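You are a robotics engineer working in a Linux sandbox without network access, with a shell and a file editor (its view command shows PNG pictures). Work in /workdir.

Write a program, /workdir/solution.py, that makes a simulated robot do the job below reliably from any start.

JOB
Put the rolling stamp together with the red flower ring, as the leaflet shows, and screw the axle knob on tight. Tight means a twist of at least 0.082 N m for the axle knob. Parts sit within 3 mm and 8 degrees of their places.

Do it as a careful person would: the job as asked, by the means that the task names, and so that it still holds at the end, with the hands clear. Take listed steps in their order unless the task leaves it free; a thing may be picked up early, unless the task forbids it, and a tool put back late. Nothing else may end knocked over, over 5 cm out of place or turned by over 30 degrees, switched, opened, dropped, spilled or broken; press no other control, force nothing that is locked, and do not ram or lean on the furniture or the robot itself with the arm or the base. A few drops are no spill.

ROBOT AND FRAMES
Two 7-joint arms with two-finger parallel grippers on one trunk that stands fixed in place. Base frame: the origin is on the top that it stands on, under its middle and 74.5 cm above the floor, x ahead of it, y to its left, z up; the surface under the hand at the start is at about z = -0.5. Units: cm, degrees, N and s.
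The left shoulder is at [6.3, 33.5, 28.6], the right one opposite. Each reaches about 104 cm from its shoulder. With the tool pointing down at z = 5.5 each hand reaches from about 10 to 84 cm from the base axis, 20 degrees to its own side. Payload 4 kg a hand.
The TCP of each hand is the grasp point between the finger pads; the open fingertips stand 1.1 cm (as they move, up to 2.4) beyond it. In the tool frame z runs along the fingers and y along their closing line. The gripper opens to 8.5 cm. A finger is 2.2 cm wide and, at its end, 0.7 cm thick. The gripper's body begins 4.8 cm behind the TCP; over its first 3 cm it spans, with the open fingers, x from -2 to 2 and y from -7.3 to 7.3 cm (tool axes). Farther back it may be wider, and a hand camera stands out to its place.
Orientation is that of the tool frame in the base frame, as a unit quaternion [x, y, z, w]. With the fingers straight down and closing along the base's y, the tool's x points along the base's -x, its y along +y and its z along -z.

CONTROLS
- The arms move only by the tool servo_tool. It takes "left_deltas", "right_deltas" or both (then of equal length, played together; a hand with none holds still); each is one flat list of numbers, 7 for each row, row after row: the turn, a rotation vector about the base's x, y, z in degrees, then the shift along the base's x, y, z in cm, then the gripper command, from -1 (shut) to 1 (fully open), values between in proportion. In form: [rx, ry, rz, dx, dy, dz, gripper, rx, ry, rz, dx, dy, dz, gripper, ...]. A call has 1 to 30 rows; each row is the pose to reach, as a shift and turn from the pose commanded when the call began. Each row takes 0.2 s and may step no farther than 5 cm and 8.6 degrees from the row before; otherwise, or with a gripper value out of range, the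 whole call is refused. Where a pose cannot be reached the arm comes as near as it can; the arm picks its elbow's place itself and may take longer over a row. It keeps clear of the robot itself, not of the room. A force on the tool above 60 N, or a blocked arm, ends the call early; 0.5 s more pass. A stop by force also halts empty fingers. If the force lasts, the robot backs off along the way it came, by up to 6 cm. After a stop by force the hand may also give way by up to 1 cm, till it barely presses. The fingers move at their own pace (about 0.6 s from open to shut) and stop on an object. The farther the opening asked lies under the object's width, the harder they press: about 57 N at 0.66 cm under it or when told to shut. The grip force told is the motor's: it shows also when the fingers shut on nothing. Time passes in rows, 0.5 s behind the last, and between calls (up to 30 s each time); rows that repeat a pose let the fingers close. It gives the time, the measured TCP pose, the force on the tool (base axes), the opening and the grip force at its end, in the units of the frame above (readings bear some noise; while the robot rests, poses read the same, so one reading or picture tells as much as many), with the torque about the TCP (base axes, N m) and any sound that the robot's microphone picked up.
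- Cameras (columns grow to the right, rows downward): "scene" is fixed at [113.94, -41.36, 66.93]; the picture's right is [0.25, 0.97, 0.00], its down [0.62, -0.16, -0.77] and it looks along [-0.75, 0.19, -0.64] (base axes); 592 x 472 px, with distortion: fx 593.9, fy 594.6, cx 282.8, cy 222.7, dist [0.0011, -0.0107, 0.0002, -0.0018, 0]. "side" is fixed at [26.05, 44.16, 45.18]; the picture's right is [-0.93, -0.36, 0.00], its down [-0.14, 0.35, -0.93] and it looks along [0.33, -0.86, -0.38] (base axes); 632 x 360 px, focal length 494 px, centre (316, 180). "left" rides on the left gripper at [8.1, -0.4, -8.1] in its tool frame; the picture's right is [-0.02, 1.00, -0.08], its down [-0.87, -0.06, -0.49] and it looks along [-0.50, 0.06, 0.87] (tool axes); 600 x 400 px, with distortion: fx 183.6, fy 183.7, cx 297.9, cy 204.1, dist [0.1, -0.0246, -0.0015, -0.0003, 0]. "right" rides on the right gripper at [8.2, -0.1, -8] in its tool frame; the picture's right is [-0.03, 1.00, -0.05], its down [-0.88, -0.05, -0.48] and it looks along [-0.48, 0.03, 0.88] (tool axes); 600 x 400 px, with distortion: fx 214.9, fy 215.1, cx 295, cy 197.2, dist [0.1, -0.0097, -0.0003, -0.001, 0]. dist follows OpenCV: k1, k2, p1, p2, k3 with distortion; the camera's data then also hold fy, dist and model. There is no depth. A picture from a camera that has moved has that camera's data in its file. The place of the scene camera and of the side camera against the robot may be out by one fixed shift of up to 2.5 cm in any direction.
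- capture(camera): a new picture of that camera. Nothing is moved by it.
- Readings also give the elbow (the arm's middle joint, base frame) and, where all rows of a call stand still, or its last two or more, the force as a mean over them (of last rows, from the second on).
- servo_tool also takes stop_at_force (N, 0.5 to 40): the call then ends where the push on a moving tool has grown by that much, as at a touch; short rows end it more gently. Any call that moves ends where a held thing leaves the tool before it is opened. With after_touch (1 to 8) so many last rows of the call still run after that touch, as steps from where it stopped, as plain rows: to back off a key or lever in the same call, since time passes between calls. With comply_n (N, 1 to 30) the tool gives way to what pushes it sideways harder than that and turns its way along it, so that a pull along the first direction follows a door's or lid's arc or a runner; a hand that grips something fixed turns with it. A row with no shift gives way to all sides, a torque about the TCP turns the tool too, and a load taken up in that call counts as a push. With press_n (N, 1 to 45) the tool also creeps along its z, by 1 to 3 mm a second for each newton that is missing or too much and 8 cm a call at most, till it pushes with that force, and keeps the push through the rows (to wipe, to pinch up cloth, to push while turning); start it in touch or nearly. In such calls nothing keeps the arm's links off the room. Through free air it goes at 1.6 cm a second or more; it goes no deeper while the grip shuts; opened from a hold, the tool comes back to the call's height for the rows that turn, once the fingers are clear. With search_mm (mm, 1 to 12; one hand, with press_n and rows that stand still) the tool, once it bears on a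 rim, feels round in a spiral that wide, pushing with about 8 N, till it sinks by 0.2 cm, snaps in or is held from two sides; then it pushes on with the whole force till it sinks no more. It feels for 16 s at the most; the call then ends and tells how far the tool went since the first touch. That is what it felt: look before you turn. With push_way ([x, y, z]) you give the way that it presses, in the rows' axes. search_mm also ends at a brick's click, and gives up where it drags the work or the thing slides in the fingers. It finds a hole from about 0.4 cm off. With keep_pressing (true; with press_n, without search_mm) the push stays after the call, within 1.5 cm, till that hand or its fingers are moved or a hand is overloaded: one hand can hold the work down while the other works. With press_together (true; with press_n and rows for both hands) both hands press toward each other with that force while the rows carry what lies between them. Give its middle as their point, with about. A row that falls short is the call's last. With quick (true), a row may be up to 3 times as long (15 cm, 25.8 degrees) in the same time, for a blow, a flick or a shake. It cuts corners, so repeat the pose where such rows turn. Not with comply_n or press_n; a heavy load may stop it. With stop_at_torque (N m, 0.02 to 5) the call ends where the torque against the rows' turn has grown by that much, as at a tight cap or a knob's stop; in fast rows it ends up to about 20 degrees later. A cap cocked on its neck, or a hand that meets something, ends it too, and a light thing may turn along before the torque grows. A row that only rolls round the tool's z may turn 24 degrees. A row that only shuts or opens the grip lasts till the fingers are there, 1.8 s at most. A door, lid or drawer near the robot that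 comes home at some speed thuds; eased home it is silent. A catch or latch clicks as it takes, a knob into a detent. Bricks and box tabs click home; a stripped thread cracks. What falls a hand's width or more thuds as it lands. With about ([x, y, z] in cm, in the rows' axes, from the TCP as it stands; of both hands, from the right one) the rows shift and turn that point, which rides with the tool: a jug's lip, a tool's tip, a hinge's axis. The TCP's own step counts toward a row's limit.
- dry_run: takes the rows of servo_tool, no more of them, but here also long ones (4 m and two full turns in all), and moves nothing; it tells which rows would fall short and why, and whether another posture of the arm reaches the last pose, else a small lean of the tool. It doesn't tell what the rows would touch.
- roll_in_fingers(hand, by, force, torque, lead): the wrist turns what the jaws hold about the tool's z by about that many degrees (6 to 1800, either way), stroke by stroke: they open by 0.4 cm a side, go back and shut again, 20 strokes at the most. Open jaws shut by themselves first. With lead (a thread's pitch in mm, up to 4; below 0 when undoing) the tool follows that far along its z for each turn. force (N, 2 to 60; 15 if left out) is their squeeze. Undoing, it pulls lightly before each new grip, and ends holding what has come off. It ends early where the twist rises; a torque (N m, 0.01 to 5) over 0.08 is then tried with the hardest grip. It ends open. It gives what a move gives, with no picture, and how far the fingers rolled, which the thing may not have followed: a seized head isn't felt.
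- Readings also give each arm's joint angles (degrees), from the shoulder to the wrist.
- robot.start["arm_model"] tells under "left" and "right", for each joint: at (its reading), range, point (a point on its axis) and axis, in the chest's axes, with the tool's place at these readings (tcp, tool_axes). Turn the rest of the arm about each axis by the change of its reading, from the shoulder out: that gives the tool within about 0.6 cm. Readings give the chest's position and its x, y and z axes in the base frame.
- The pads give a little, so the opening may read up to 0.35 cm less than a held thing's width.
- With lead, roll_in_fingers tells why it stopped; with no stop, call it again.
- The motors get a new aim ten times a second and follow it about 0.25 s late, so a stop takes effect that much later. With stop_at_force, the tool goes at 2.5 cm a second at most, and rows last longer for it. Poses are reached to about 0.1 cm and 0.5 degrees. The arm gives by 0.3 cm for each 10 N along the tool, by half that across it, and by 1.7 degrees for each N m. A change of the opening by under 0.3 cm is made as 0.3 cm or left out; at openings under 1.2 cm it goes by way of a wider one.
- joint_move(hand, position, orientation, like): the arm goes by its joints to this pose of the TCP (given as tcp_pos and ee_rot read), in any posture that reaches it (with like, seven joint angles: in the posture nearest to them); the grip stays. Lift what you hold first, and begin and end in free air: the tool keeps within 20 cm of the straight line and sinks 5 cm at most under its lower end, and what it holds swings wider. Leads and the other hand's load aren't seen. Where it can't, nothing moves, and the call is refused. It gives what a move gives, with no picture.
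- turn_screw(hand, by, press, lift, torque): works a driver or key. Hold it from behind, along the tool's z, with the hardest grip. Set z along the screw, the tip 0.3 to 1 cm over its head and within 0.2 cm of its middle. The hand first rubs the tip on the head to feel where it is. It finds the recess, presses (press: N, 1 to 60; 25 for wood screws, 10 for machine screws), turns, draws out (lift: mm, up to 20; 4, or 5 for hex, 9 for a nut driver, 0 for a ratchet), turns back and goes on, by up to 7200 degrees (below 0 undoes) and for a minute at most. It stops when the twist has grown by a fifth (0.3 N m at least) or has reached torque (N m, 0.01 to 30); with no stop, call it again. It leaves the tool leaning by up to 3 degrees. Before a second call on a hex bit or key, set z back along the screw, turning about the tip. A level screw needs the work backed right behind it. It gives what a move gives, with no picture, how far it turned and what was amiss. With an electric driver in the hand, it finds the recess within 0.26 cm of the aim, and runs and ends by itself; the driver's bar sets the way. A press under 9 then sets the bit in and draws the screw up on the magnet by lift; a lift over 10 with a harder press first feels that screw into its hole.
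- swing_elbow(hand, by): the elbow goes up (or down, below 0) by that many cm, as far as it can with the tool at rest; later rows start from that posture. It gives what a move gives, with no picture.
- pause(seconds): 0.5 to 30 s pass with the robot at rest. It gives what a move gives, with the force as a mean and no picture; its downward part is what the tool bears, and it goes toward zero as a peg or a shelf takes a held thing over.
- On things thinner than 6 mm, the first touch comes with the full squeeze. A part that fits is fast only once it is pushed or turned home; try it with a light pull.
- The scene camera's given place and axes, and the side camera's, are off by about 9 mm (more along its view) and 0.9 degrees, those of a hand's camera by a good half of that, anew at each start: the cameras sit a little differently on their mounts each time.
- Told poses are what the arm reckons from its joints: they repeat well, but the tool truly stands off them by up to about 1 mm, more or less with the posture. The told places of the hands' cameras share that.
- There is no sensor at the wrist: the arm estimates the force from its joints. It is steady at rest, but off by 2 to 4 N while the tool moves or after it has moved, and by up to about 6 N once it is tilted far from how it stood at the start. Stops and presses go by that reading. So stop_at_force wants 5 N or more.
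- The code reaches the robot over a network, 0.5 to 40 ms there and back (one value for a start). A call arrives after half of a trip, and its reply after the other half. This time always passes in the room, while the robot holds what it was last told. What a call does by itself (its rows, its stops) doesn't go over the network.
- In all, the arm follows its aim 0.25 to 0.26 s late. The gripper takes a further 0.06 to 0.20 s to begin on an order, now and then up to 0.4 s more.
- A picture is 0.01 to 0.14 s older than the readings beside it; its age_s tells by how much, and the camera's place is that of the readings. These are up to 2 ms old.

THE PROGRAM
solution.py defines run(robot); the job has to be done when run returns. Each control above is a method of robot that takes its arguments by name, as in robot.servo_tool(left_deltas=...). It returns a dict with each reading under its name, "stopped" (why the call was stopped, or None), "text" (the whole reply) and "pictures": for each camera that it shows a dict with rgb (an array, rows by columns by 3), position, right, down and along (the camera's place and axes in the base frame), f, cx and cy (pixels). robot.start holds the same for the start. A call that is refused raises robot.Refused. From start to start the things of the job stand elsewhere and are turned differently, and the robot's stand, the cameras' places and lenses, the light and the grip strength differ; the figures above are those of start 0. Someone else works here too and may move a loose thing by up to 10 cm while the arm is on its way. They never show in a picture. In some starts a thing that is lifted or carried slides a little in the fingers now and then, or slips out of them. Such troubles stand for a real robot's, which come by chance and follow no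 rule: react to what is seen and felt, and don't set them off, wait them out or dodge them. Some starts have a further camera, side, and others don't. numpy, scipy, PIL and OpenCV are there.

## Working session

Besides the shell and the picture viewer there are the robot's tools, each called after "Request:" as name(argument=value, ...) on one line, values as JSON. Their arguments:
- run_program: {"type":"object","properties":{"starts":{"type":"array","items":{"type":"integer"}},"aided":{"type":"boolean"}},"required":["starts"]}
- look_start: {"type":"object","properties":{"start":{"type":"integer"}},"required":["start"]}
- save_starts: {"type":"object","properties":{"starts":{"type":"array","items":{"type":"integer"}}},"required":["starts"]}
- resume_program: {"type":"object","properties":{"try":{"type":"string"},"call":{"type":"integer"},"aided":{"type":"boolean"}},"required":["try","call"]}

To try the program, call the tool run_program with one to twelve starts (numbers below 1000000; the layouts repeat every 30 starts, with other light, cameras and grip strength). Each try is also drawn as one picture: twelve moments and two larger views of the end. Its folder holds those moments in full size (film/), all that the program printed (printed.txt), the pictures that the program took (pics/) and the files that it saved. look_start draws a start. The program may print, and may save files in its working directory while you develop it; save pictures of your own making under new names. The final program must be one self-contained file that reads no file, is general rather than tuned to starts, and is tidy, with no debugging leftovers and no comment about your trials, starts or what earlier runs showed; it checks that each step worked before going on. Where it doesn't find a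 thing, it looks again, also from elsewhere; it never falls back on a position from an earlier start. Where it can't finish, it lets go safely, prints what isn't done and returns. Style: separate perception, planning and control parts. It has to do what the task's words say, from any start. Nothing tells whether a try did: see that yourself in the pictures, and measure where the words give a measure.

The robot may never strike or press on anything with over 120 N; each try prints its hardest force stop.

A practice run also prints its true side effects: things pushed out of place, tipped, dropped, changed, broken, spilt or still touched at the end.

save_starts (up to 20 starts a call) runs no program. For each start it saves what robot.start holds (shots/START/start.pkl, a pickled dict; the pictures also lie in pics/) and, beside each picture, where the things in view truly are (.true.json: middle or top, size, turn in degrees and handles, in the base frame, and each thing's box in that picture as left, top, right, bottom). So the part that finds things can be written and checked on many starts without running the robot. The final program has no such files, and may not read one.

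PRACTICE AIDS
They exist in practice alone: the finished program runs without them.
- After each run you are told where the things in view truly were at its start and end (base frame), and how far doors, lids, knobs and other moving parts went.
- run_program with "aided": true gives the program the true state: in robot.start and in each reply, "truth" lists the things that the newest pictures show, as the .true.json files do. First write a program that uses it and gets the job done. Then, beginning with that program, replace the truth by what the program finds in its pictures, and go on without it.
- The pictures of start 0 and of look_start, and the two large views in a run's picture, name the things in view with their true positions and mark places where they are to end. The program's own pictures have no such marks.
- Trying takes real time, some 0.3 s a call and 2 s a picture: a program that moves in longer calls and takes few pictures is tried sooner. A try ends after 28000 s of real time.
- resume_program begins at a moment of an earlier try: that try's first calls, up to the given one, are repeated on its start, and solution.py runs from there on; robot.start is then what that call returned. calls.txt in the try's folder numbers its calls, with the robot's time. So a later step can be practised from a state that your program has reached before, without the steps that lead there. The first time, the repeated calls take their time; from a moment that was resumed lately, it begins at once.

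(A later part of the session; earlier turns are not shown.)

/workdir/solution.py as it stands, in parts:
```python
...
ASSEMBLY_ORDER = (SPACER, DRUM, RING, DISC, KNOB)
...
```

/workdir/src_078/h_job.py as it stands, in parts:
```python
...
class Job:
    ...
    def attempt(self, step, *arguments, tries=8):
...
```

View /workdir/runs/079_start286/film.png

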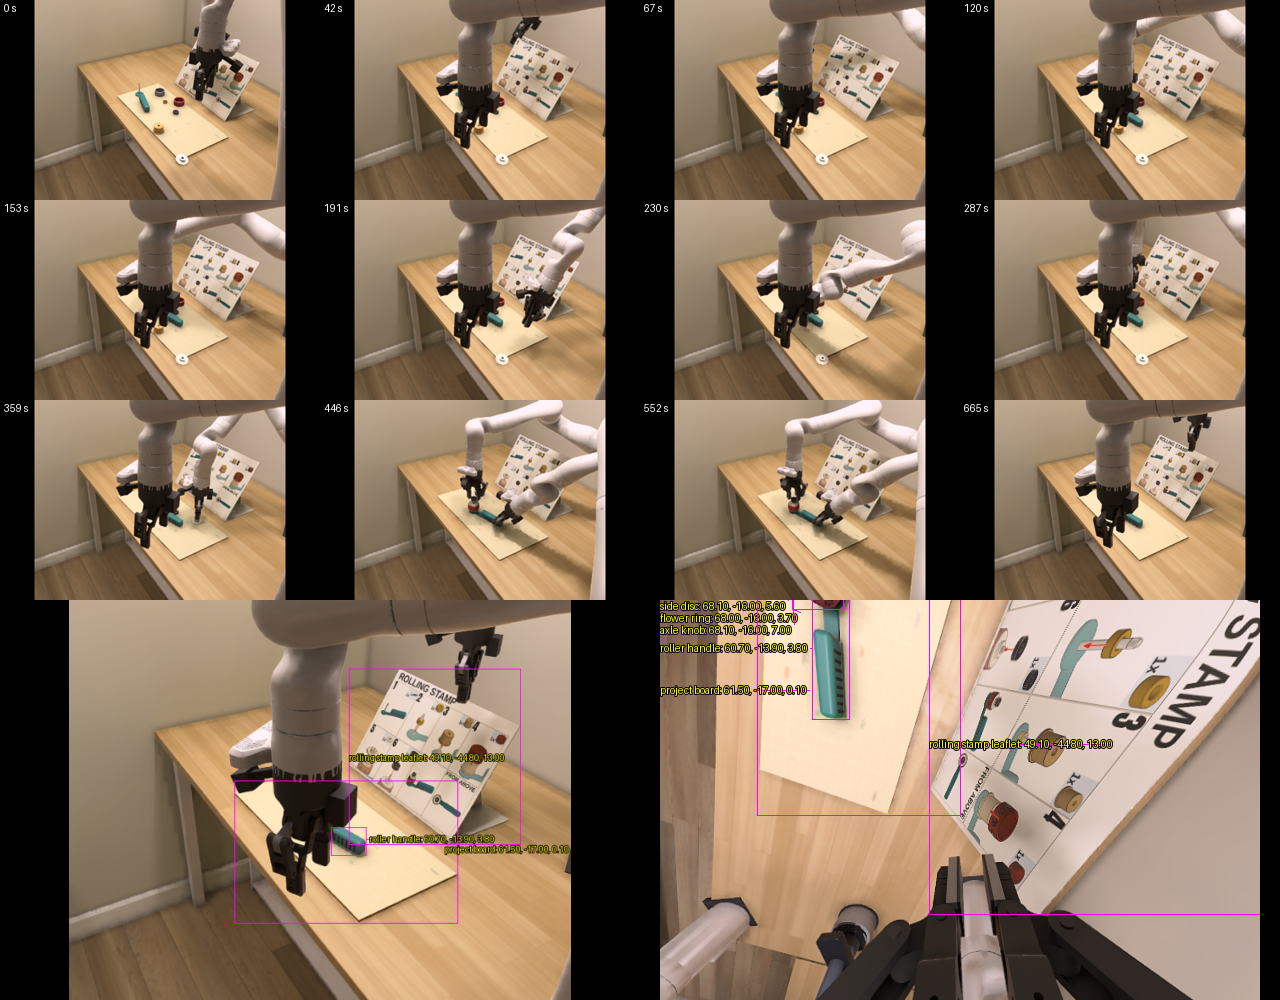

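```bash
cd /workdir && md5sum solution.py solution_078.py && ls src && cat src/h_job.py
```

```text
6ec24ce14f283ff9aded0141dc537ef0  solution.py
6ec24ce14f283ff9aded0141dc537ef0  solution_078.py
a_head.py
b_things.py
c_vision.py
d_search.py
e_planning.py
g_control.py
h_job.py


# ======================================================================================
# Control: the job
# ======================================================================================

SURVEY = (  # where along the board to look, and the swing and tilt of the hand for it
    (22, -50, 20), (22, 50, -10), (8, 70, 0), (8, 0, 30), (-8, 0, -20), (-8, -70, 0), (-22, -40, -10), (-22, 50, 20))
TAP_OFFSETS = [np.zeros(3)] * 2 + [*circle(0.06, 6), *circle(0.12, 10), *circle(0.19, 14), *circle(0.27, 18)]
SEAT_TOLERANCE = 0.3
HEIGHT_DOUBT = 0.2  # of heights that have been seen but not yet felt
SLIDE = 2.0     # how far a part may have slid down and still be in the fingers
TIGHT = 0.2     # well over the twist asked for, as the arm feels it only roughly
TRY_TURN = 30   # the twist rises and falls as the fingers slide round a tight knob: this far it peaks once
WEAK_GRIP = 25.0


class Job:
    """The worker finds, fetches and mounts the parts; the helper holds the handle for the knob."""

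    def __init__(self, robot):
        self.robot = robot
        self.worker, self.helper = Arm(robot, 'left'), Arm(robot, 'right')
        self.scene = None
        self.overviews = []
        self.leaflet_doubt = 5.0
        self.height_error = 0.0         # how much higher than seen the first part is felt
        self.part = self.held = None    # what the worker holds, and its place in the tool's frame
        self.held_mark = None           # where its outline lay in the picture when it was taken
        self.holding_handle = False

    def attempt(self, step, *arguments, tries=8):
        for remaining in reversed(range(tries)):
            try:
                return step(*arguments)
            except Trouble as trouble:
                self.let_go()
                if not remaining:
                    raise
                print(f'{trouble}; trying again')

    @property
    def floor(self):
        return self.scene.board.at[2]

    # ---- moving and looking ------------------------------------------------------------

    def still_things(self, *left_out):
        trunk = [(0, 0, 8, 100)] + [(*arm.limb.shoulder[:2], 4.6, 20) for arm in (self.worker, self.helper)]
        scene = self.scene
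        return Obstacles(self.floor, np.array(trunk + scene.posts(*left_out)), scene.leaflet, self.leaflet_doubt)

    def other(self, arm):
        return self.helper if arm is self.worker else self.worker

    def obstacles(self, arm, *left_out):
        other = self.other(arm)
        return self.still_things(*left_out).beside(other.limb, other.pose, other.opening)

    def load(self, slide=0.0):
        """Points on what the worker holds, in the tool's frame."""
        if not self.part:
            return np.zeros((0, 3))
        points = self.held.out(self.scene.shape(self.part).rim_points())
        return np.r_[points, points + slide * UP]

    def way_to(self, arm, goal, lowest=9.5, slide=0.0):
        return route(arm.limb, arm.pose, goal, self.obstacles(arm), arm.opening, self.load(slide), lowest)

    def travel(self, arm, goal, lowest=9.5, slide=0.0):
        arm.unwind()
        arm.lift_elbow()
        poses = self.way_to(arm, goal, lowest, slide)
        if poses is None:
            raise Trouble(f'the {arm.side} hand has no clear way')
        if not arm.follow(poses, settle=2):
            raise Trouble(f"the {arm.side} hand did not arrive ({arm.reading['stopped'] or 'it fell short'})")

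    def look_from(self, pose):
        """The worker's view from a pose; it checks what is held and what has been moved."""
        self.travel(self.worker, pose, self.held.at[2] + 4 if self.part else 9.5)
        view = self.worker.look()
        if self.part:
            self.check_hold(view)
            view.hide(view.tool.out(self.load()))
        self.scene.track(view)
        return view

    def look_round(self, sights, spot):
        """Views of points, each with a wish for the hand's swing and tilt."""
        worker, views = self.worker, []
        for point, *wish in sights:
            pose = plan_look(worker.limb, point, spot, wish, self.obstacles(worker), worker.opening)
            if pose and self.way_to(worker, pose):
                views.append(self.look_from(pose))
        return views

    # ---- finding the things ------------------------------------------------------------

    def draw_in(self, arm, board):
        """Lift a hand and bring it away from where a wall may be, before it turns."""
        limb, high = arm.limb, arm.pose.at_height(HIGH)
        azimuth = plan_overview(limb, self.other(arm).limb, board).heading
        limb.rest = limb.raised(azimuth, REST_DISTANCE)
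        arm.go(high, settle=0)
        arm.go(replace(high, at=limb.raised(azimuth, limb.distance(high.at)).at))

    def find_table(self):
        """Find the board and the leaflet roughly; the arm nearer to the board becomes the worker."""
        arms = self.worker, self.helper
        fixed, views = View(self.robot.start['pictures']['scene']), []
        guess, _ = find_board([fixed])
        for arm in arms:
            self.draw_in(arm, guess)
        for swing in (0, 20, -20):
            try:
                for arm in arms:
                    arm.reset_posture(plan_overview(arm.limb, self.other(arm).limb, guess, swing))
                    views.append(arm.look())
            except Trouble:
                continue
            board, score = find_board([fixed, *views])
            if score > 0.28:
                align(fixed, guess, board)
                self.scene, self.overviews = Scene(board, find_leaflet(board, [fixed, *views])), views
                self.worker, self.helper = sorted(arms, key=lambda arm: arm.limb.distance(board.at))
                self.helper.limb.rest = plan_rest(self.helper.limb, self.scene)
                self.helper.go(self.helper.limb.rest)
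                return
        raise Trouble('the board with the parts was not found')

    def survey(self):
        """Find all things, the board's height and how the worker's camera sits."""
        scene = self.scene
        views = self.look_round([(scene.board.out((x, 0, 0)), *wish) for x, *wish in SURVEY], (2, 0, 16))
        if len(views) < 3:
            raise Trouble('the board cannot be looked at from enough sides')
        scene.take_stock(views, self.worker.mount)
        scene.leaflet, self.leaflet_doubt = find_leaflet(scene.board, self.overviews + views), 1.5

    def find_again(self, part):
        """Look for a part round where it was last, over the whole board, on top of other things, and on its side."""
        scene = self.scene
        last = Frame.level((*scene.places.get(part, self.worker.pose).at[:2], self.floor))
        around, whole = Plan(last, (18, 18), 0.15), Plan(scene.board, BOARD_HALF + 20, 0.15)
        near = self.look_round([(last.at, -70, 0), (last.at, 0, 30), (last.at, 70, 0)], (4, 0, 16))
        if scene.refind([part], around, near):
            return
        spots = scene.board.out([(x, y, 0) for x in (24, 0, -24) for y in (-9, 9)])
        wide = self.look_round([(spot, 0, 20) for spot in spots], (4, 0, 16))
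        if part in scene.refind([thing for thing in LOOSE_THINGS if thing not in scene.stacked], whole, wide):
            return
        if part is HANDLE or not (scene.refind([part], Plan(last.shifted(3 * UP), (18, 18), 0.15), near)
                                  or scene.find_fallen(part, around, near) or scene.find_fallen(part, whole, wide)):
            raise Trouble(f'the {part.name} was not found')

    # ---- taking and putting down -------------------------------------------------------

    def choose_grip(self, part):
        """The best grip on a part to which the worker has a clear way, and the opening of the jaws before it."""
        worker, place, obstacles = self.worker, self.scene.places[part], self.obstacles(self.worker)
        for grip in grips(worker.limb, part, place, self.scene, self.obstacles(worker, part)):
            stops = worker.pose, *looks_before(grip, part, place, self.floor)
            opening = opening_for(part, place, grip)
            if all(route(worker.limb, *leg, obstacles, opening) for leg in zip(stops, stops[1:])):
                return grip, opening
        self.find_again(part)
        raise Trouble(f'the {part.name} is out of reach')

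    def locate(self, part):
        """Look at a part till the hand is over it and it is where it was expected; returns the grip."""
        scene, worker = self.scene, self.worker
        for _ in range(5):
            expected = scene.places[part]
            grip, worker.opening = self.choose_grip(part)
            views = [self.look_from(pose) for pose in looks_before(grip, part, expected, self.floor)]
            if scene.places[part] is not expected:
                continue
            place = scene.measure(part, views)
            if place is None:
                self.find_again(part)
                continue
            scene.places[part] = place
            ends = (0, 0, 0), (part.along, 0, 0)
            if (norm(place.out(ends) - expected.out(ends)).max() < 0.8
                    and angle_between(place.axes[:, 2], expected.axes[:, 2]) < 7):
                if part is HANDLE:
                    return carried_to(worker.limb, grip.frame.inverse() @ expected, grip, place)
                return gripping(part, place, grip.heading, grip.tilt, scene)[0]
        raise Trouble(f'the {part.name} is not where it is seen')

    def take(self, part):
        worker, scene = self.worker, self.scene
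        grip = self.locate(part)
        if not (worker.go(grip.shifted(1.5 * UP), step=1.5, settle=0)
                and worker.go(grip, step=0.4, settle=2, stop_at_force=8)):
            raise Trouble(f'the fingers met something beside the {part.name}')
        worker.close_on(part)
        self.part, self.held = part, worker.tool.inverse() @ squared_up(part, scene.places.pop(part), grip)
        if part is not HANDLE:
            self.held = self.held.shifted((0, -self.held.at[1], 0))
            self.held_mark = self.held_outline(worker.look(), 0.3)

    def held_outline(self, view, search):
        """How many pixels the held part, as the fingers squash it, lies off its place in the picture."""
        squash = np.diag([1, min(1, (self.worker.width + 0.1) / self.part.width), 1])
        place = view.tool @ Frame(self.held.at, squash @ self.held.axes)
        return match(self.part.shape, place, view, search, least=0.3)[0]

    def check_hold(self, view):
        if not self.worker.holds:
            raise Trouble(f'the {self.part.name} is no longer in the fingers')
        if self.part is not HANDLE and norm(self.held_outline(view, 1.0) - self.held_mark) > 4.0:
            raise Trouble(f'the {self.part.name} has slid in the fingers')

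    def put_down(self, poses):
        """Stand what the worker holds on the board, at the first of these poses that it has a clear way to."""
        worker, part = self.worker, self.part
        for pose in poses:
            approach = pose.shifted((SLIDE + 1) * UP), pose.at[2] - self.floor + 4, SLIDE
            if self.way_to(worker, *approach):
                break
        else:
            raise Trouble(f'there is no fit place for the {part.name}')
        self.travel(worker, *approach)
        if not worker.go(pose, step=0.3, stop_at_force=6):
            worker.go(pose, step=0.3, stop_at_force=6)      # the force is too rough to trust one stop
        place = worker.tool @ self.held
        self.scene.places[part] = Frame.level((*place.at[:2], self.scene.ground(place.at)), place.yaw)
        self.release()

    def release(self):
        """Open and lift the worker's hand."""
        worker = self.worker
        width = max(worker.width, self.part.width if self.part else 0)
        worker.set_jaws(max(worker.opening, min(width + 1.1, WIDE_OPEN)))
        self.part = self.held = None
        worker.rise(self.floor + 12)

    def lay_down(self):
        self.put_down(plan_lay_down(self.worker.limb, self.part, self.held, self.scene, self.obstacles(self.worker)))

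    def make_room(self, part):
        """If one other part keeps the fingers from this one, stand it elsewhere."""
        scene, worker = self.scene, self.worker
        for thing in (part, HANDLE, *ASSEMBLY_ORDER):
            if grips(worker.limb, part, scene.places[part], scene, self.obstacles(worker, part, thing)):
                if thing is not part:
                    self.take(thing)
                    self.lay_down()
                return

    def take_upright(self, part):
        """Take a part so that its axis lies along the fingers, standing it elsewhere first if need be."""
        for _ in range(3):
            self.take(part)
            if angle_between(self.held.axes[:, 2], -UP) < 3 and self.worker.pose.tilt == 0:
                return
            self.lay_down()
        raise Trouble(f'the {part.name} cannot be taken from straight above')

    def let_go(self):
        """Empty both hands without harm, after a step went wrong."""
        worker = self.worker
        if self.part and worker.holds:
            try:
                worker.rise(min(worker.pose.at[2] + SLIDE + 1, self.floor + 14))
                return self.lay_down()
            except Trouble:
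                worker.go(worker.pose.at_height(self.floor), step=0.4, stop_at_force=6)
        if self.scene:
            self.release()
        if self.holding_handle:
            self.travel(worker, worker.limb.rest)
            self.free_handle()

    # ---- the handle --------------------------------------------------------------------

    def station(self, *left_out):
        """The plan for working on the handle, which is first moved if both arms can't reach it."""
        scene, limbs = self.scene, (self.worker.limb, self.helper.limb)
        for _ in range(3):
            if HANDLE not in scene.places:
                self.find_again(HANDLE)
            station = plan_station(*limbs, scene.places[HANDLE], scene, self.still_things(HANDLE, *left_out))
            if station:
                return station
            self.take(HANDLE)
            self.put_down(plan_relocation(*limbs, self.worker.pose, self.held, scene, self.still_things()))
        raise Trouble('there is no place where both hands reach the handle')

    def look_down_axle(self, station):
        """The handle's place, as exactly as the camera gives it from straight above, and that view."""
        view = self.look_from(over_axle(station.handle, station.heading))
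        handle = self.scene.measure_axle(view)
        if handle is None:
            self.find_again(HANDLE)
            raise Trouble('the handle is not where it was')
        self.scene.places[HANDLE] = handle
        ends = (0, 0, 0), (HANDLE_END.along, 0, 0)
        if norm(handle.out(ends) - station.handle.out(ends)).max() > 1.5:
            raise Trouble('the handle has been moved')
        return handle, view

    def hold_handle(self, station):
        self.worker.opening = KNOB.width + 1.0
        helper, (handle, _) = self.helper, self.look_down_axle(station)
        heading = station.hold.heading + wrap(handle.yaw - station.handle.yaw)
        hold, _ = gripping(HANDLE_END, handle, heading, station.hold.tilt, self.scene)
        helper.opening, self.holding_handle = HOLD_OPENING, True
        self.worker.lift_elbow(allowed=0.8)
        self.travel(helper, backed_off(station.hold))
        if not helper.go(hold, step=1.0, stop_at_force=9):
            raise Trouble('the fingers met something beside the handle')
        helper.close_on(HANDLE_END)

    def free_handle(self):
        helper = self.helper
        if helper.pose.at[2] < self.floor + 8:
            helper.set_jaws(HOLD_OPENING)
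            helper.go(backed_off(helper.pose), step=1.5)
        self.travel(helper, helper.limb.rest)
        self.holding_handle = False

    # ---- assembling --------------------------------------------------------------------

    def ease_ring(self, pose):
        """Lower the squashed ring to a pose, and open the jaws step by step till it is round again."""
        worker, reach = self.worker, fingertip_reach(self.worker.width)
        worker.go(pose, step=0.4, stop_at_force=8)
        for opening in np.arange(RING.width - 0.55, worker.opening + 0.1, -0.4)[::-1]:
            worker.set_jaws(opening)
        self.held = self.held.shifted((fingertip_reach(worker.width) - reach) * UP)

    def thread_on(self, station):
        """Tap the held part on the axle (the ring on the drum) till it goes over it, and lower it to its seat."""
        worker, part = self.worker, self.part
        handle, _ = self.look_down_axle(station)

        def foot_at(height, offset=0.0):
            return Pose.placing(self.held.at, handle.at + offset + height * UP, station.heading)

        self.look_from(foot_at(AXLE_TOP + 1.2))
        if part is KNOB:
            worker.go(foot_at(AXLE_TOP - 0.2), step=0.12, stop_at_force=6)
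            return
        entry = AXLE_TOP
        if part is RING:
            entry = DRUM.seat + DRUM.shape.height
            self.ease_ring(foot_at(entry + 0.2))
        for offset in TAP_OFFSETS:
            above, below = foot_at(entry + 0.3, offset), foot_at(entry - 0.55, offset)
            worker.go(above, step=0.4, stop_at_force=9)
            if worker.go(below, step=0.12, stop_at_force=6) and worker.tool.at[2] < below.at[2] + 0.2:
                worker.go(foot_at(part.seat + 0.05, offset), step=0.3, stop_at_force=7)
                return
            if worker.tool.at[2] > above.at[2] + 0.2:
                break
        worker.go(foot_at(AXLE_TOP + 1.2), step=1.0)
        raise Trouble(f'the {part.name} does not go on')

    def sits(self, part):
        """Whether the topmost part is seen round the axle and felt at its height; it is pushed down if need be."""
        worker, station = self.worker, self.station()
        handle, view = self.look_down_axle(station)
        if not self.scene.round_axle(part, view):
            return False
        first = part is ASSEMBLY_ORDER[0]
        tolerance = SEAT_TOLERANCE + first * HEIGHT_DOUBT
        top = self.scene.stacked[part] + part.shape.height + self.height_error
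        worker.opening = max(2 * part.shape.tubes[-1][1] + 0.3, 1.4)
        tips = fingertip_reach(worker.opening) * UP
        on_top = Pose.placing(tips, handle.at + top * UP, station.heading)
        clear = on_top.shifted((AXLE_TOP + 2.5 - top) * UP)
        self.travel(worker, clear)
        for force in (8, 14, 8, 25, 8):
            worker.go(clear, step=1.5)
            worker.go(on_top.shifted(-0.7 * UP), step=0.3, stop_at_force=force)
            gap = worker.tool.at[2] - on_top.at[2]
            if gap < tolerance and force == 8:
                break
        worker.rise(self.floor + 12)
        if first and abs(gap) < tolerance:
            self.height_error = gap
        return abs(gap) < tolerance

    def mount(self, part):
        """Put a part on the axle; one that has slipped from the fingers is first sought there."""
        scene = self.scene
        if part in scene.places:
            self.make_room(part)
            station = self.station(part)
            self.take_upright(part)
            self.thread_on(station)
            self.release()
        scene.stacked[part] = AXLE_TOP if part is KNOB else part.seat
        if not self.sits(part):
            del scene.stacked[part]
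            self.find_again(part)
            raise Trouble(f'the {part.name} is not on the axle')

    def knob_grip(self, heading):
        foot = self.scene.places[HANDLE].at + self.scene.stacked[KNOB] * UP
        return Pose.placing((fingertip_reach(KNOB.width) + KNOB.tips) * UP, foot, heading)

    def reach_knob(self, station):
        """Look where the knob is, and bring the open fingers round it."""
        worker = self.worker
        self.look_down_axle(station)
        grip = self.knob_grip(station.heading)
        self.travel(worker, grip.shifted(2.5 * UP))
        if not worker.go(grip, step=0.4, stop_at_force=8):
            raise Trouble('the fingers met something beside the axle knob')

    def grip_knob(self, heading, squeeze):
        worker = self.worker
        start = self.knob_grip(worker.pose.heading)
        worker.follow([start, *straight(start, self.knob_grip(heading), turn_step=16)])
        worker.lift_elbow()
        worker.close_on(replace(KNOB, squeeze=squeeze))

    def twist_to(self, heading):
        """Turn the hand about the knob; returns the twist then felt, or infinity if it has stopped the hand."""
        worker = self.worker
        worker.go(self.knob_grip(heading), stop_at_torque=2 * TIGHT)
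        return np.inf if 'torque' in (worker.reading['stopped'] or '') else worker.twist

    def turn_knob(self, first, last):
        """One stroke between two headings, following the thread down; tells whether the knob held against it."""
        worker, stacked = self.worker, self.scene.stacked
        self.grip_knob(first, 0.3)
        gripped = self.twist_to(last)
        stacked[KNOB] = max(stacked[KNOB] - (first - worker.pose.heading) / 360 * THREAD_PITCH, KNOB.seat)
        worker.set_jaws(KNOB.width + 1.0)
        twist = gripped - worker.twist
        worker.lift_elbow()
        return twist >= TIGHT

    def try_knob(self, first):
        """Turn the hand in small steps, open and then with a firm grip; tells whether the knob twice felt tight."""
        worker, steps = self.worker, first - np.arange(5, TRY_TURN + 1, 5)
        idle = np.median([self.twist_to(heading) for heading in steps])
        self.grip_knob(first, 0.5)
        if worker.grip_force < WEAK_GRIP:
            worker.set_jaws(0.0)
        counts = itertools.accumulate(int(self.twist_to(heading) >= idle + TIGHT) for heading in steps)
        tight = any(count == 2 for count in counts)
        worker.set_jaws(KNOB.width + 1.0)
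        return tight

    def screw_home(self, station):
        """Turn the knob till it holds, and holds again when it is taken anew and tried."""
        stacked = self.scene.stacked
        try_from = max(station.heading, station.stroke[1] + TRY_TURN)
        for _ in range(20):
            self.reach_knob(station)
            if stacked[KNOB] < KNOB.seat + 0.1 and self.try_knob(try_from):
                return
            while not self.turn_knob(*station.stroke) and stacked[KNOB] > KNOB.seat:
                pass
            self.worker.rise(self.floor + 12)
        raise Trouble('the axle knob does not come tight')

    def tighten_knob(self):
        station = self.station()
        self.hold_handle(station)
        self.screw_home(station)
        self.worker.rise(self.floor + 12)
        self.travel(self.worker, over_axle(station.handle, station.heading))
        self.free_handle()
        if not self.sits(KNOB):
            raise Trouble('the axle knob sticks before it is home')
        print('The stamp is put together and its axle knob is tight.')


def run(robot):
    job = Job(robot)
    steps = [('finding the board', job.find_table), ('finding the parts', job.survey),
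             *((f'putting on the {part.name}', job.mount, part) for part in ASSEMBLY_ORDER),
             ('screwing the axle knob tight', job.tighten_knob)]
    try:
        while steps:
            job.attempt(*steps[0][1:])
            steps.pop(0)
    except Trouble as trouble:
        print(f'{trouble}. Not done: {", ".join(step[0] for step in steps)}.')
    if job.scene:
        with contextlib.suppress(Trouble):
            job.travel(job.worker, job.worker.limb.rest)
```

```bash
cd /workdir && export OMP_NUM_THREADS=1 && python - <<'E'
p='src/h_job.py'
s=open(p).read()
a="    def attempt(self, step, *arguments, tries=8):\n"
b="    def attempt(self, tries, step, *arguments):\n"
assert s.count(a)==1; s=s.replace(a,b)
a="""    steps = [('finding the board', job.find_table), ('finding the parts', job.survey),
             *((f'putting on the {part.name}', job.mount, part) for part in ASSEMBLY_ORDER),
             ('screwing the axle knob tight', job.tighten_knob)]
"""
b="""    steps = [('finding the board', TRIES, job.find_table), ('finding the parts', TRIES, job.survey),
             *((f'putting on the {part.name}', MOUNT_TRIES, job.mount, part) for part in ASSEMBLY_ORDER),
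             ('screwing the axle knob tight', TRIES, job.tighten_knob)]
"""
assert s.count(a)==1; s=s.replace(a,b)
a="WEAK_GRIP = 25.0\n"
b="WEAK_GRIP = 25.0\nTRIES = 8\nMOUNT_TRIES = 30  # a part may slip again and again, and each time it is first sought on the axle\n"
assert s.count(a)==1; s=s.replace(a,b)
open(p,'w').write(s)
E
grep -n "attempt" src/*.py dev_*.py; python build.py && diff solution.py solution_078.py; md5sum solution.py; ls runs | tail -15; cat runs/*start296/printed.txt
```

```text
src/h_job.py:34:    def attempt(self, tries, step, *arguments):
src/h_job.py:485:            job.attempt(*steps[0][1:])
dev_both.py:15:                    mount=a.mount.error.copy(),part=j.part and j.part.name,held=j.held and (j.held.at,j.held.axes),stack=[f.name for f in traceback.extract_stack()[:-1] if f.name not in('call','g','look','attempt','run','<module>')][-4:],
dev_both.py:22:                note(s.n,h[0],'t',r['clock'],[f.name for f in traceback.extract_stack()[:-1] if f.name not in('call','_call','_tap','_tap2','g','go','follow','attempt','run','<module>')][-2:],r[h+'_tcp_pos'],'F',r[h+'_force'],'T',r[h+'_torque'][2],'el',r[h+'_elbow'][2],'w',r[h+'_gripper_width'],r[h+'_gripper_force'],(r['stopped'] or '')[:70],[l for l in extra if any(w in l for w in('sound','hear','thud','crack','microph'))] or '')
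dev_log.py:15:                    mount=a.mount.error.copy(),part=j.part and j.part.name,held=j.held and (j.held.at,j.held.axes),stack=[f.name for f in traceback.extract_stack()[:-1] if f.name not in('call','g','look','attempt','run','<module>')][-4:],
dev_log.py:22:                note(s.n,h[0],'t',r['clock'],[f.name for f in traceback.extract_stack()[:-1] if f.name not in('call','_call','_tap','_tap2','g','go','follow','attempt','run','<module>')][-2:],r[h+'_tcp_pos'],'F',r[h+'_force'],'T',r[h+'_torque'][2],'el',r[h+'_elbow'][2],'w',r[h+'_gripper_width'],r[h+'_gripper_force'],(r['stopped'] or '')[:70],[l for l in extra if any(w in l for w in('sound','hear','thud','crack','microph'))] or '')
dev_x.py:15:                    mount=a.mount.error.copy(),part=j.part and j.part.name,held=j.held and (j.held.at,j.held.axes),stack=[f.name for f in traceback.extract_stack()[:-1] if f.name not in('call','g','look','attempt','run','<module>')][-4:],
dev_x.py:22:                note(s.n,h[0],'t',r['clock'],[f.name for f in traceback.extract_stack()[:-1] if f.name not in('call','_call','_tap','_tap2','g','go','follow','attempt','run','<module>')][-2:],r[h+'_tcp_pos'],'F',r[h+'_force'],'T',r[h+'_torque'][2],'el',r[h+'_elbow'][2],'w',r[h+'_gripper_width'],r[h+'_gripper_force'],(r['stopped'] or '')[:70],[l for l in extra if any(w in l for w in('sound','hear','thud','crack','microph'))] or '')
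1425,1426d1424
< TRIES = 8
< MOUNT_TRIES = 30  # a part may slip again and again, and each time it is first sought on the axle
1443c1441
<     def attempt(self, tries, step, *arguments):
---
>     def attempt(self, step, *arguments, tries=8):
1889,1891c1887,1889
<     steps = [('finding the board', TRIES, job.find_table), ('finding the parts', TRIES, job.survey),
<              *((f'putting on the {part.name}', MOUNT_TRIES, job.mount, part) for part in ASSEMBLY_ORDER),
<              ('screwing the axle knob tight', TRIES, job.tighten_knob)]
---
>     steps = [('finding the board', job.find_table), ('finding the parts', job.survey),
>              *((f'putting on the {part.name}', job.mount, part) for part in ASSEMBLY_ORDER),
>              ('screwing the axle knob tight', job.tighten_knob)]
c6beaa0667be642c0df1bae0fd260312  solution.py
079_start287
079_start288
079_start289
080_start290
080_start291
080_start292
080_start293
080_start294
080_start295
080_start296
080_start297
080_start298
080_start299
080_start600
080_start601
the left hand did not arrive (stopped in row 4 (left hand): the held thing left the tool; the commanded pose is now the measured one); trying again
the spacer has slid in the fingers; trying again
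the left hand did not arrive (stopped in row 5 (left hand): the held thing left the tool; the commanded pose is now the measured one); trying again
the spacer is not on the axle; trying again
the drum has slid in the fingers; trying again
the left hand did not arrive (stopped in row 4 (left hand): the held thing left the tool; the commanded pose is now the measured one); trying again
the drum is not on the axle; trying again
the left hand did not arrive (stopped in row 4 (left hand): the held thing left the tool; the commanded pose is now the measured one); trying again
the drum is not on the axle; trying again
the left hand did not arrive (stopped in row 4 (left hand): the held thing left the tool; the commanded pose is now the measured one); trying again
the drum is not on the axle; trying again
the drum has slid in the fingers. Not done: putting on the drum, putting on the flower ring, putting on the side disc, putting on the axle knob, screwing the axle knob tight.
```

Request:
run_program(starts=[296,602,603,604,605,606,607,608,609,610,611,612])

```text
start 296: the program ran to its end; ended at 563 s after 303 calls; force stops 0; side effects: none; picture: runs/081_start296/film.png
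truly, at the start (base frame, cm): roller handle middle [59.7, 24.0, 3.9], turned 19.0 degrees; spacer middle [63.4, 4.2, 1.0], turned 78.0 degrees; roller drum middle [44.4, 25.8, 2.1], turned -131.0 degrees; flower ring middle [86.1, 5.8, 1.9], turned -157.0 degrees; side disc middle [38.5, 9.6, 1.1], turned -28.0 degrees; axle knob middle [81.1, 16.6, 1.2], turned 156.0 degrees; rolling stamp leaflet middle [57.1, -17.7, 13.1], turned -168.0 degrees
truly, at the end (base frame, cm): roller handle middle [54.3, 14.6, 3.9], turned -73.0 degrees; spacer middle [52.1, 21.9, 1.5], turned 111.0 degrees; roller drum middle [52.1, 21.9, 3.6], turned -117.0 degrees; flower ring middle [52.2, 21.9, 3.8], turned -146.0 degrees; side disc middle [52.1, 21.9, 5.7], turned 7.0 degrees; axle knob middle [52.1, 21.9, 7.1], turned 170.0 degrees; rolling stamp leaflet middle [57.1, -17.7, 13.1], turned -168.0 degrees
The stamp is put together and its axle knob is tight.

start 602: the program ran to its end; ended at 556 s after 296 calls; force stops 0; side effects: none; picture: runs/081_start602/film.png
truly, at the start (base frame, cm): roller handle middle [40.0, 46.3, 3.5], turned -48.0 degrees; spacer middle [53.7, 35.8, 0.7], turned 134.0 degrees; roller drum middle [59.9, 54.4, 1.7], turned 37.0 degrees; flower ring middle [27.8, 36.7, 1.5], turned -20.0 degrees; side disc middle [21.3, 34.0, 0.8], turned 119.0 degrees; axle knob middle [53.6, 51.6, 0.8], turned 36.0 degrees; project board middle [49.2, 42.1, -0.2], turned -139.0 degrees; dot ring middle [66.6, 48.0, 1.5], turned -139.0 degrees; rolling stamp leaflet middle [72.7, 20.7, 12.7], turned -151.0 degrees
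truly, at the end (base frame, cm): roller handle middle [40.1, 37.0, 3.5], turned -63.0 degrees; spacer middle [36.6, 43.8, 1.2], turned 166.0 degrees; roller drum middle [36.7, 43.9, 3.2], turned 55.0 degrees; flower ring middle [36.6, 43.8, 3.4], turned -37.0 degrees; side disc middle [36.7, 43.9, 5.4], turned 154.0 degrees; axle knob middle [36.6, 43.9, 6.7], turned 56.0 degrees; project board middle [49.1, 42.1, -0.2], turned -139.0 degrees; dot ring middle [66.6, 48.0, 1.5], turned -139.0 degrees
The stamp is put together and its axle knob is tight.

start 603: the program ran to its end; ended at 549 s after 297 calls; force stops 0; side effects: none; picture: runs/081_start603/film.png
truly, at the start (base frame, cm): roller handle middle [40.8, 49.2, 3.2], turned -108.0 degrees; spacer middle [52.5, 39.4, 0.4], turned 163.0 degrees; roller drum middle [53.2, 59.1, 1.4], turned 58.0 degrees; flower ring middle [16.4, 38.3, 1.2], turned -14.0 degrees; side disc middle [28.0, 31.7, 0.5], turned 61.0 degrees; axle knob middle [19.2, 45.8, 0.5], turned 59.0 degrees; project board middle [42.4, 47.7, -0.5], turned -151.0 degrees; rolling stamp leaflet middle [63.0, 23.2, 12.4], turned -147.0 degrees; dot ring middle [60.7, 49.7, 1.2], turned -151.0 degrees
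truly, at the end (base frame, cm): roller handle middle [40.9, 49.2, 3.2], turned -109.0 degrees; spacer middle [43.5, 56.4, 0.9], turned 171.0 degrees; roller drum middle [43.4, 56.4, 2.9], turned 46.0 degrees; flower ring middle [43.4, 56.5, 3.1], turned -10.0 degrees; side disc middle [43.5, 56.4, 5.1], turned 81.0 degrees; axle knob middle [43.5, 56.4, 6.4], turned 34.0 degrees; project board middle [42.4, 47.7, -0.5], turned -151.0 degrees; dot ring middle [60.7, 49.7, 1.2], turned -151.0 degrees
The stamp is put together and its axle knob is tight.

start 604: the program ran to its end; ended at 546 s after 285 calls; force stops 0; side effects: none; picture: runs/081_start604/film.png
truly, at the start (base frame, cm): roller handle middle [48.3, 15.3, 3.5], turned -176.0 degrees; spacer middle [53.3, 23.3, 0.6], turned 145.0 degrees; roller drum middle [21.9, 28.4, 1.7], turned 31.0 degrees; flower ring middle [68.6, 26.9, 1.4], turned -12.0 degrees; side disc middle [25.9, 12.1, 0.7], turned 44.0 degrees; axle knob middle [23.1, 16.9, 0.8], turned -38.0 degrees; rolling stamp leaflet middle [51.7, -4.0, 12.7], turned -174.0 degrees; project board middle [44.6, 24.8, -0.2], turned -169.0 degrees
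truly, at the end (base frame, cm): roller handle middle [48.2, 15.2, 3.5], turned -177.0 degrees; spacer middle [55.9, 15.6, 1.1], turned 110.0 degrees; roller drum middle [55.9, 15.6, 3.2], turned 3.0 degrees; flower ring middle [55.9, 15.5, 3.3], turned -52.0 degrees; side disc middle [55.9, 15.6, 5.3], turned 91.0 degrees; axle knob middle [55.9, 15.6, 6.7], turned -39.0 degrees; rolling stamp leaflet middle [51.7, -4.0, 12.7], turned -174.0 degrees; project board middle [44.6, 24.8, -0.2], turned -169.0 degrees
The stamp is put together and its axle knob is tight.

start 605: the program ran to its end; ended at 690 s after 381 calls; force stops 0; side effects: none; picture: runs/081_start605/film.png
truly, at the start (base frame, cm): roller handle middle [55.3, -5.8, 3.5], turned 178.0 degrees; spacer middle [76.7, -18.8, 0.7], turned -166.0 degrees; roller drum middle [71.8, -13.0, 1.7], turned 0.0 degrees; flower ring middle [49.0, -13.4, 1.5], turned -171.0 degrees; side disc middle [52.7, -20.1, 0.8], turned 6.0 degrees; axle knob middle [40.5, -13.7, 0.8], turned -161.0 degrees; rolling stamp leaflet middle [42.6, -40.0, 12.7], turned 148.0 degrees; project board middle [59.3, -13.6, -0.2], turned 145.0 degrees; dot ring middle [69.3, -29.1, 1.5], turned 145.0 degrees
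truly, at the end (base frame, cm): roller handle middle [55.4, -6.0, 3.5], turned 179.0 degrees; spacer middle [63.0, -6.2, 1.2], turned -57.0 degrees; roller drum middle [63.0, -6.1, 3.2], turned 33.0 degrees; flower ring middle [63.1, -6.1, 3.4], turned -142.0 degrees; side disc middle [63.0, -6.1, 5.4], turned 40.0 degrees; axle knob middle [63.0, -6.2, 6.7], turned -142.0 degrees; rolling stamp leaflet middle [42.6, -40.0, 12.7], turned 148.0 degrees; dot ring middle [69.3, -29.1, 1.5], turned 145.0 degrees; project board middle [59.4, -13.6, -0.2], turned 145.0 degrees
the right hand did not arrive (stopped in row 4 (right hand): the held thing left the tool; the commanded pose is now the measured one); trying again
the spacer is not on the axle; trying again
the spacer has slid in the fingers; trying again
the spacer is not on the axle; trying again
the right hand did not arrive (stopped in row 8 (right hand): the held thing left the tool; the commanded pose is now the measured one); trying again
the spacer is not on the axle; trying again
the flower ring has slid in the fingers; trying again
The stamp is put together and its axle knob is tight.

start 606: the program ran to its end; ended at 596 s after 323 calls; force stops 0; side effects: none; picture: runs/081_start606/film.png
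truly, at the start (base frame, cm): roller handle middle [43.9, 51.3, 3.5], turned 40.0 degrees; spacer middle [61.5, 63.4, 0.7], turned -74.0 degrees; roller drum middle [20.5, 44.6, 1.8], turned 108.0 degrees; flower ring middle [30.2, 53.7, 1.5], turned -52.0 degrees; side disc middle [34.0, 32.6, 0.8], turned -53.0 degrees; axle knob middle [51.3, 42.8, 0.9], turned 28.0 degrees; rolling stamp leaflet middle [45.4, 17.9, 12.8], turned -140.0 degrees; project board middle [41.3, 49.1, -0.1], turned -143.0 degrees; dot ring middle [59.1, 53.9, 1.5], turned -143.0 degrees
truly, at the end (base frame, cm): roller handle middle [38.6, 48.3, 3.5], turned -96.0 degrees; spacer middle [39.4, 55.8, 1.2], turned -77.0 degrees; roller drum middle [39.4, 55.9, 3.3], turned 100.0 degrees; flower ring middle [39.4, 55.8, 3.4], turned -70.0 degrees; side disc middle [39.4, 55.9, 5.4], turned 20.0 degrees; axle knob middle [39.4, 55.9, 6.7], turned 45.0 degrees; project board middle [41.3, 49.1, -0.1], turned -143.0 degrees; rolling stamp leaflet middle [45.4, 17.9, 12.8], turned -140.0 degrees; dot ring middle [59.1, 53.9, 1.5], turned -143.0 degrees
the left hand did not arrive (stopped in row 4 (left hand): the held thing left the tool; the commanded pose is now the measured one); trying again
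the spacer is not on the axle; trying again
The stamp is put together and its axle knob is tight.

start 607: the program ran to its end; ended at 543 s after 285 calls; force stops 0; side effects: none; picture: runs/081_start607/film.png
truly, at the start (base frame, cm): roller handle middle [52.0, 30.1, 3.6], turned 21.0 degrees; spacer middle [79.0, 21.2, 0.1], turned 81.0 degrees; roller drum middle [30.1, 22.7, 1.8], turned 10.0 degrees; flower ring middle [51.3, 39.4, 1.6], turned 116.0 degrees; side disc middle [32.5, 14.1, 0.9], turned 170.0 degrees; axle knob middle [67.3, 37.8, 0.9], turned 178.0 degrees; rolling stamp leaflet middle [59.2, -1.7, 12.8], turned -165.0 degrees; project board middle [51.8, 31.2, -0.1], turned -161.0 degrees
truly, at the end (base frame, cm): roller handle middle [43.9, 23.2, 3.6], turned -45.0 degrees; spacer middle [38.5, 28.6, 1.3], turned 111.0 degrees; roller drum middle [38.6, 28.7, 3.3], turned 116.0 degrees; flower ring middle [38.6, 28.7, 3.5], turned 124.0 degrees; side disc middle [38.6, 28.7, 5.5], turned -133.0 degrees; axle knob middle [38.5, 28.6, 6.8], turned -163.0 degrees; rolling stamp leaflet middle [59.2, -1.7, 12.8], turned -165.0 degrees
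The stamp is put together and its axle knob is tight.

start 608: the program ran to its end; ended at 581 s after 297 calls; force stops 0; side effects: none; picture: runs/081_start608/film.png
truly, at the start (base frame, cm): roller handle middle [79.3, -29.4, 3.5], turned 153.0 degrees; spacer middle [46.0, -32.3, 0.7], turned 49.0 degrees; roller drum middle [74.0, -42.5, 1.7], turned 10.0 degrees; flower ring middle [56.3, -11.2, 1.5], turned 159.0 degrees; side disc middle [49.6, -21.4, 0.8], turned -139.0 degrees; axle knob middle [34.3, -10.4, 0.8], turned 91.0 degrees; rolling stamp leaflet middle [41.3, -51.4, 12.8], turned 134.0 degrees; dot ring middle [63.8, -41.3, 1.5], turned 142.0 degrees; project board middle [54.8, -25.2, -0.2], turned 142.0 degrees
truly, at the end (base frame, cm): roller handle middle [66.9, -27.7, 3.5], turned 152.0 degrees; spacer middle [73.7, -31.3, 1.2], turned 58.0 degrees; roller drum middle [73.7, -31.3, 3.2], turned 45.0 degrees; flower ring middle [73.6, -31.3, 3.4], turned 166.0 degrees; side disc middle [73.7, -31.2, 5.4], turned -121.0 degrees; axle knob middle [73.7, -31.3, 6.7], turned 71.0 degrees; rolling stamp leaflet middle [41.3, -51.4, 12.8], turned 134.0 degrees; dot ring middle [63.8, -41.3, 1.5], turned 142.0 degrees; project board middle [54.8, -25.2, -0.2], turned 142.0 degrees
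the right hand did not arrive (stopped in row 8 (right hand): the held thing left the tool; the commanded pose is now the measured one); trying again
the spacer is not on the axle; trying again
The stamp is put together and its axle knob is tight.

start 609: the program ran to its end; ended at 495 s after 260 calls; force stops 0; side effects: none; picture: runs/081_start609/film.png
truly, at the start (base frame, cm): roller handle middle [51.2, 24.1, 3.7], turned -147.0 degrees; spacer middle [65.7, 26.5, 0.9], turned 113.0 degrees; roller drum middle [71.4, 36.0, 1.9], turned -125.0 degrees; flower ring middle [34.1, 29.6, 1.7], turned 38.0 degrees; side disc middle [54.1, 10.7, 1.0], turned 56.0 degrees; axle knob middle [51.0, 32.9, 1.0], turned 131.0 degrees; rolling stamp leaflet middle [53.8, -4.9, 13.0], turned -174.0 degrees; project board middle [54.3, 22.2, 0.0], turned -172.0 degrees
truly, at the end (base frame, cm): roller handle middle [51.1, 24.1, 3.7], turned -148.0 degrees; spacer middle [57.6, 28.1, 1.4], turned 97.0 degrees; roller drum middle [57.6, 28.1, 3.4], turned -150.0 degrees; flower ring middle [57.7, 28.1, 3.6], turned 68.0 degrees; side disc middle [57.7, 28.1, 5.6], turned 59.0 degrees; axle knob middle [57.6, 28.1, 6.9], turned 113.0 degrees; rolling stamp leaflet middle [53.8, -4.9, 13.0], turned -174.0 degrees; project board middle [54.4, 22.2, 0.0], turned -172.0 degrees
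The stamp is put together and its axle knob is tight.

start 610: the program ran to its end; ended at 516 s after 265 calls; force stops 0; side effects: none; picture: runs/081_start610/film.png
truly, at the start (base frame, cm): roller handle middle [46.0, -15.2, 3.3], turned 22.0 degrees; spacer middle [65.6, -30.7, 0.5], turned 28.0 degrees; roller drum middle [65.1, -20.9, 1.5], turned -79.0 degrees; flower ring middle [45.2, -34.1, 1.3], turned -94.0 degrees; side disc middle [30.6, -22.3, 0.6], turned 168.0 degrees; axle knob middle [71.1, -37.7, 0.6], turned 122.0 degrees; rolling stamp leaflet middle [32.3, -48.9, 12.6], turned 133.0 degrees; dot ring middle [62.1, -43.5, 1.3], turned 140.0 degrees; project board middle [53.5, -27.2, -0.4], turned 140.0 degrees
truly, at the end (base frame, cm): roller handle middle [44.3, -15.0, 3.3], turned 36.0 degrees; spacer middle [38.0, -19.5, 1.0], turned -8.0 degrees; roller drum middle [38.0, -19.5, 3.0], turned -126.0 degrees; flower ring middle [38.1, -19.5, 3.2], turned -127.0 degrees; side disc middle [38.0, -19.4, 5.2], turned 171.0 degrees; axle knob middle [38.1, -19.5, 6.5], turned 95.0 degrees; rolling stamp leaflet middle [32.3, -48.9, 12.6], turned 133.0 degrees; dot ring middle [62.1, -43.5, 1.3], turned 140.0 degrees; project board middle [53.5, -27.2, -0.4], turned 140.0 degrees
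The stamp is put together and its axle knob is tight.

start 611: the program ran to its end; ended at 586 s after 314 calls; force stops 0; side effects: none; picture: runs/081_start611/film.png
truly, at the start (base frame, cm): roller handle middle [60.6, -5.8, 3.8], turned -132.0 degrees; spacer middle [85.8, -18.7, 1.0], turned 36.0 degrees; roller drum middle [67.1, -22.1, 2.0], turned 153.0 degrees; flower ring middle [48.5, 2.5, 1.8], turned 110.0 degrees; side disc middle [43.6, -3.9, 1.1], turned -137.0 degrees; axle knob middle [82.8, -16.2, 1.1], turned -141.0 degrees; rolling stamp leaflet middle [41.8, -40.7, 13.0], turned 150.0 degrees; project board middle [66.0, -18.7, 0.1], turned 142.0 degrees; dot ring middle [75.1, -34.7, 1.8], turned 142.0 degrees
truly, at the end (base frame, cm): roller handle middle [58.2, -8.4, 3.8], turned -163.0 degrees; spacer middle [65.5, -6.1, 1.5], turned 66.0 degrees; roller drum middle [65.5, -6.2, 3.5], turned -148.0 degrees; flower ring middle [65.6, -6.1, 3.7], turned 139.0 degrees; side disc middle [65.5, -6.2, 5.7], turned -108.0 degrees; axle knob middle [65.5, -6.1, 7.0], turned -145.0 degrees; rolling stamp leaflet middle [41.8, -40.7, 13.0], turned 150.0 degrees; project board middle [66.0, -18.7, 0.1], turned 142.0 degrees
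The stamp is put together and its axle knob is tight.

start 612: the program ran to its end; ended at 534 s after 282 calls; force stops 0; side effects: none; picture: runs/081_start612/film.png
truly, at the start (base frame, cm): roller handle middle [44.2, 20.8, 3.9], turned -114.0 degrees; spacer middle [53.3, 25.0, 1.1], turned 77.0 degrees; roller drum middle [64.9, 29.6, 2.1], turned -15.0 degrees; flower ring middle [17.0, 21.9, 1.9], turned 84.0 degrees; side disc middle [35.0, 9.3, 1.2], turned 93.0 degrees; axle knob middle [26.7, 29.5, 1.2], turned -75.0 degrees; rolling stamp leaflet middle [36.4, -12.8, 13.1], turned -169.0 degrees; project board middle [41.6, 18.3, 0.2], turned 178.0 degrees; dot ring middle [58.3, 10.7, 1.9], turned 178.0 degrees
truly, at the end (base frame, cm): roller handle middle [44.2, 20.7, 3.9], turned -114.0 degrees; spacer middle [47.3, 27.7, 1.6], turned 94.0 degrees; roller drum middle [47.3, 27.7, 3.6], turned -3.0 degrees; flower ring middle [47.4, 27.7, 3.8], turned 134.0 degrees; side disc middle [47.3, 27.7, 5.8], turned 142.0 degrees; axle knob middle [47.3, 27.7, 7.1], turned -58.0 degrees; rolling stamp leaflet middle [36.4, -12.8, 13.1], turned -169.0 degrees; project board middle [41.6, 18.3, 0.2], turned 178.0 degrees
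The stamp is put together and its axle knob is tight.
```

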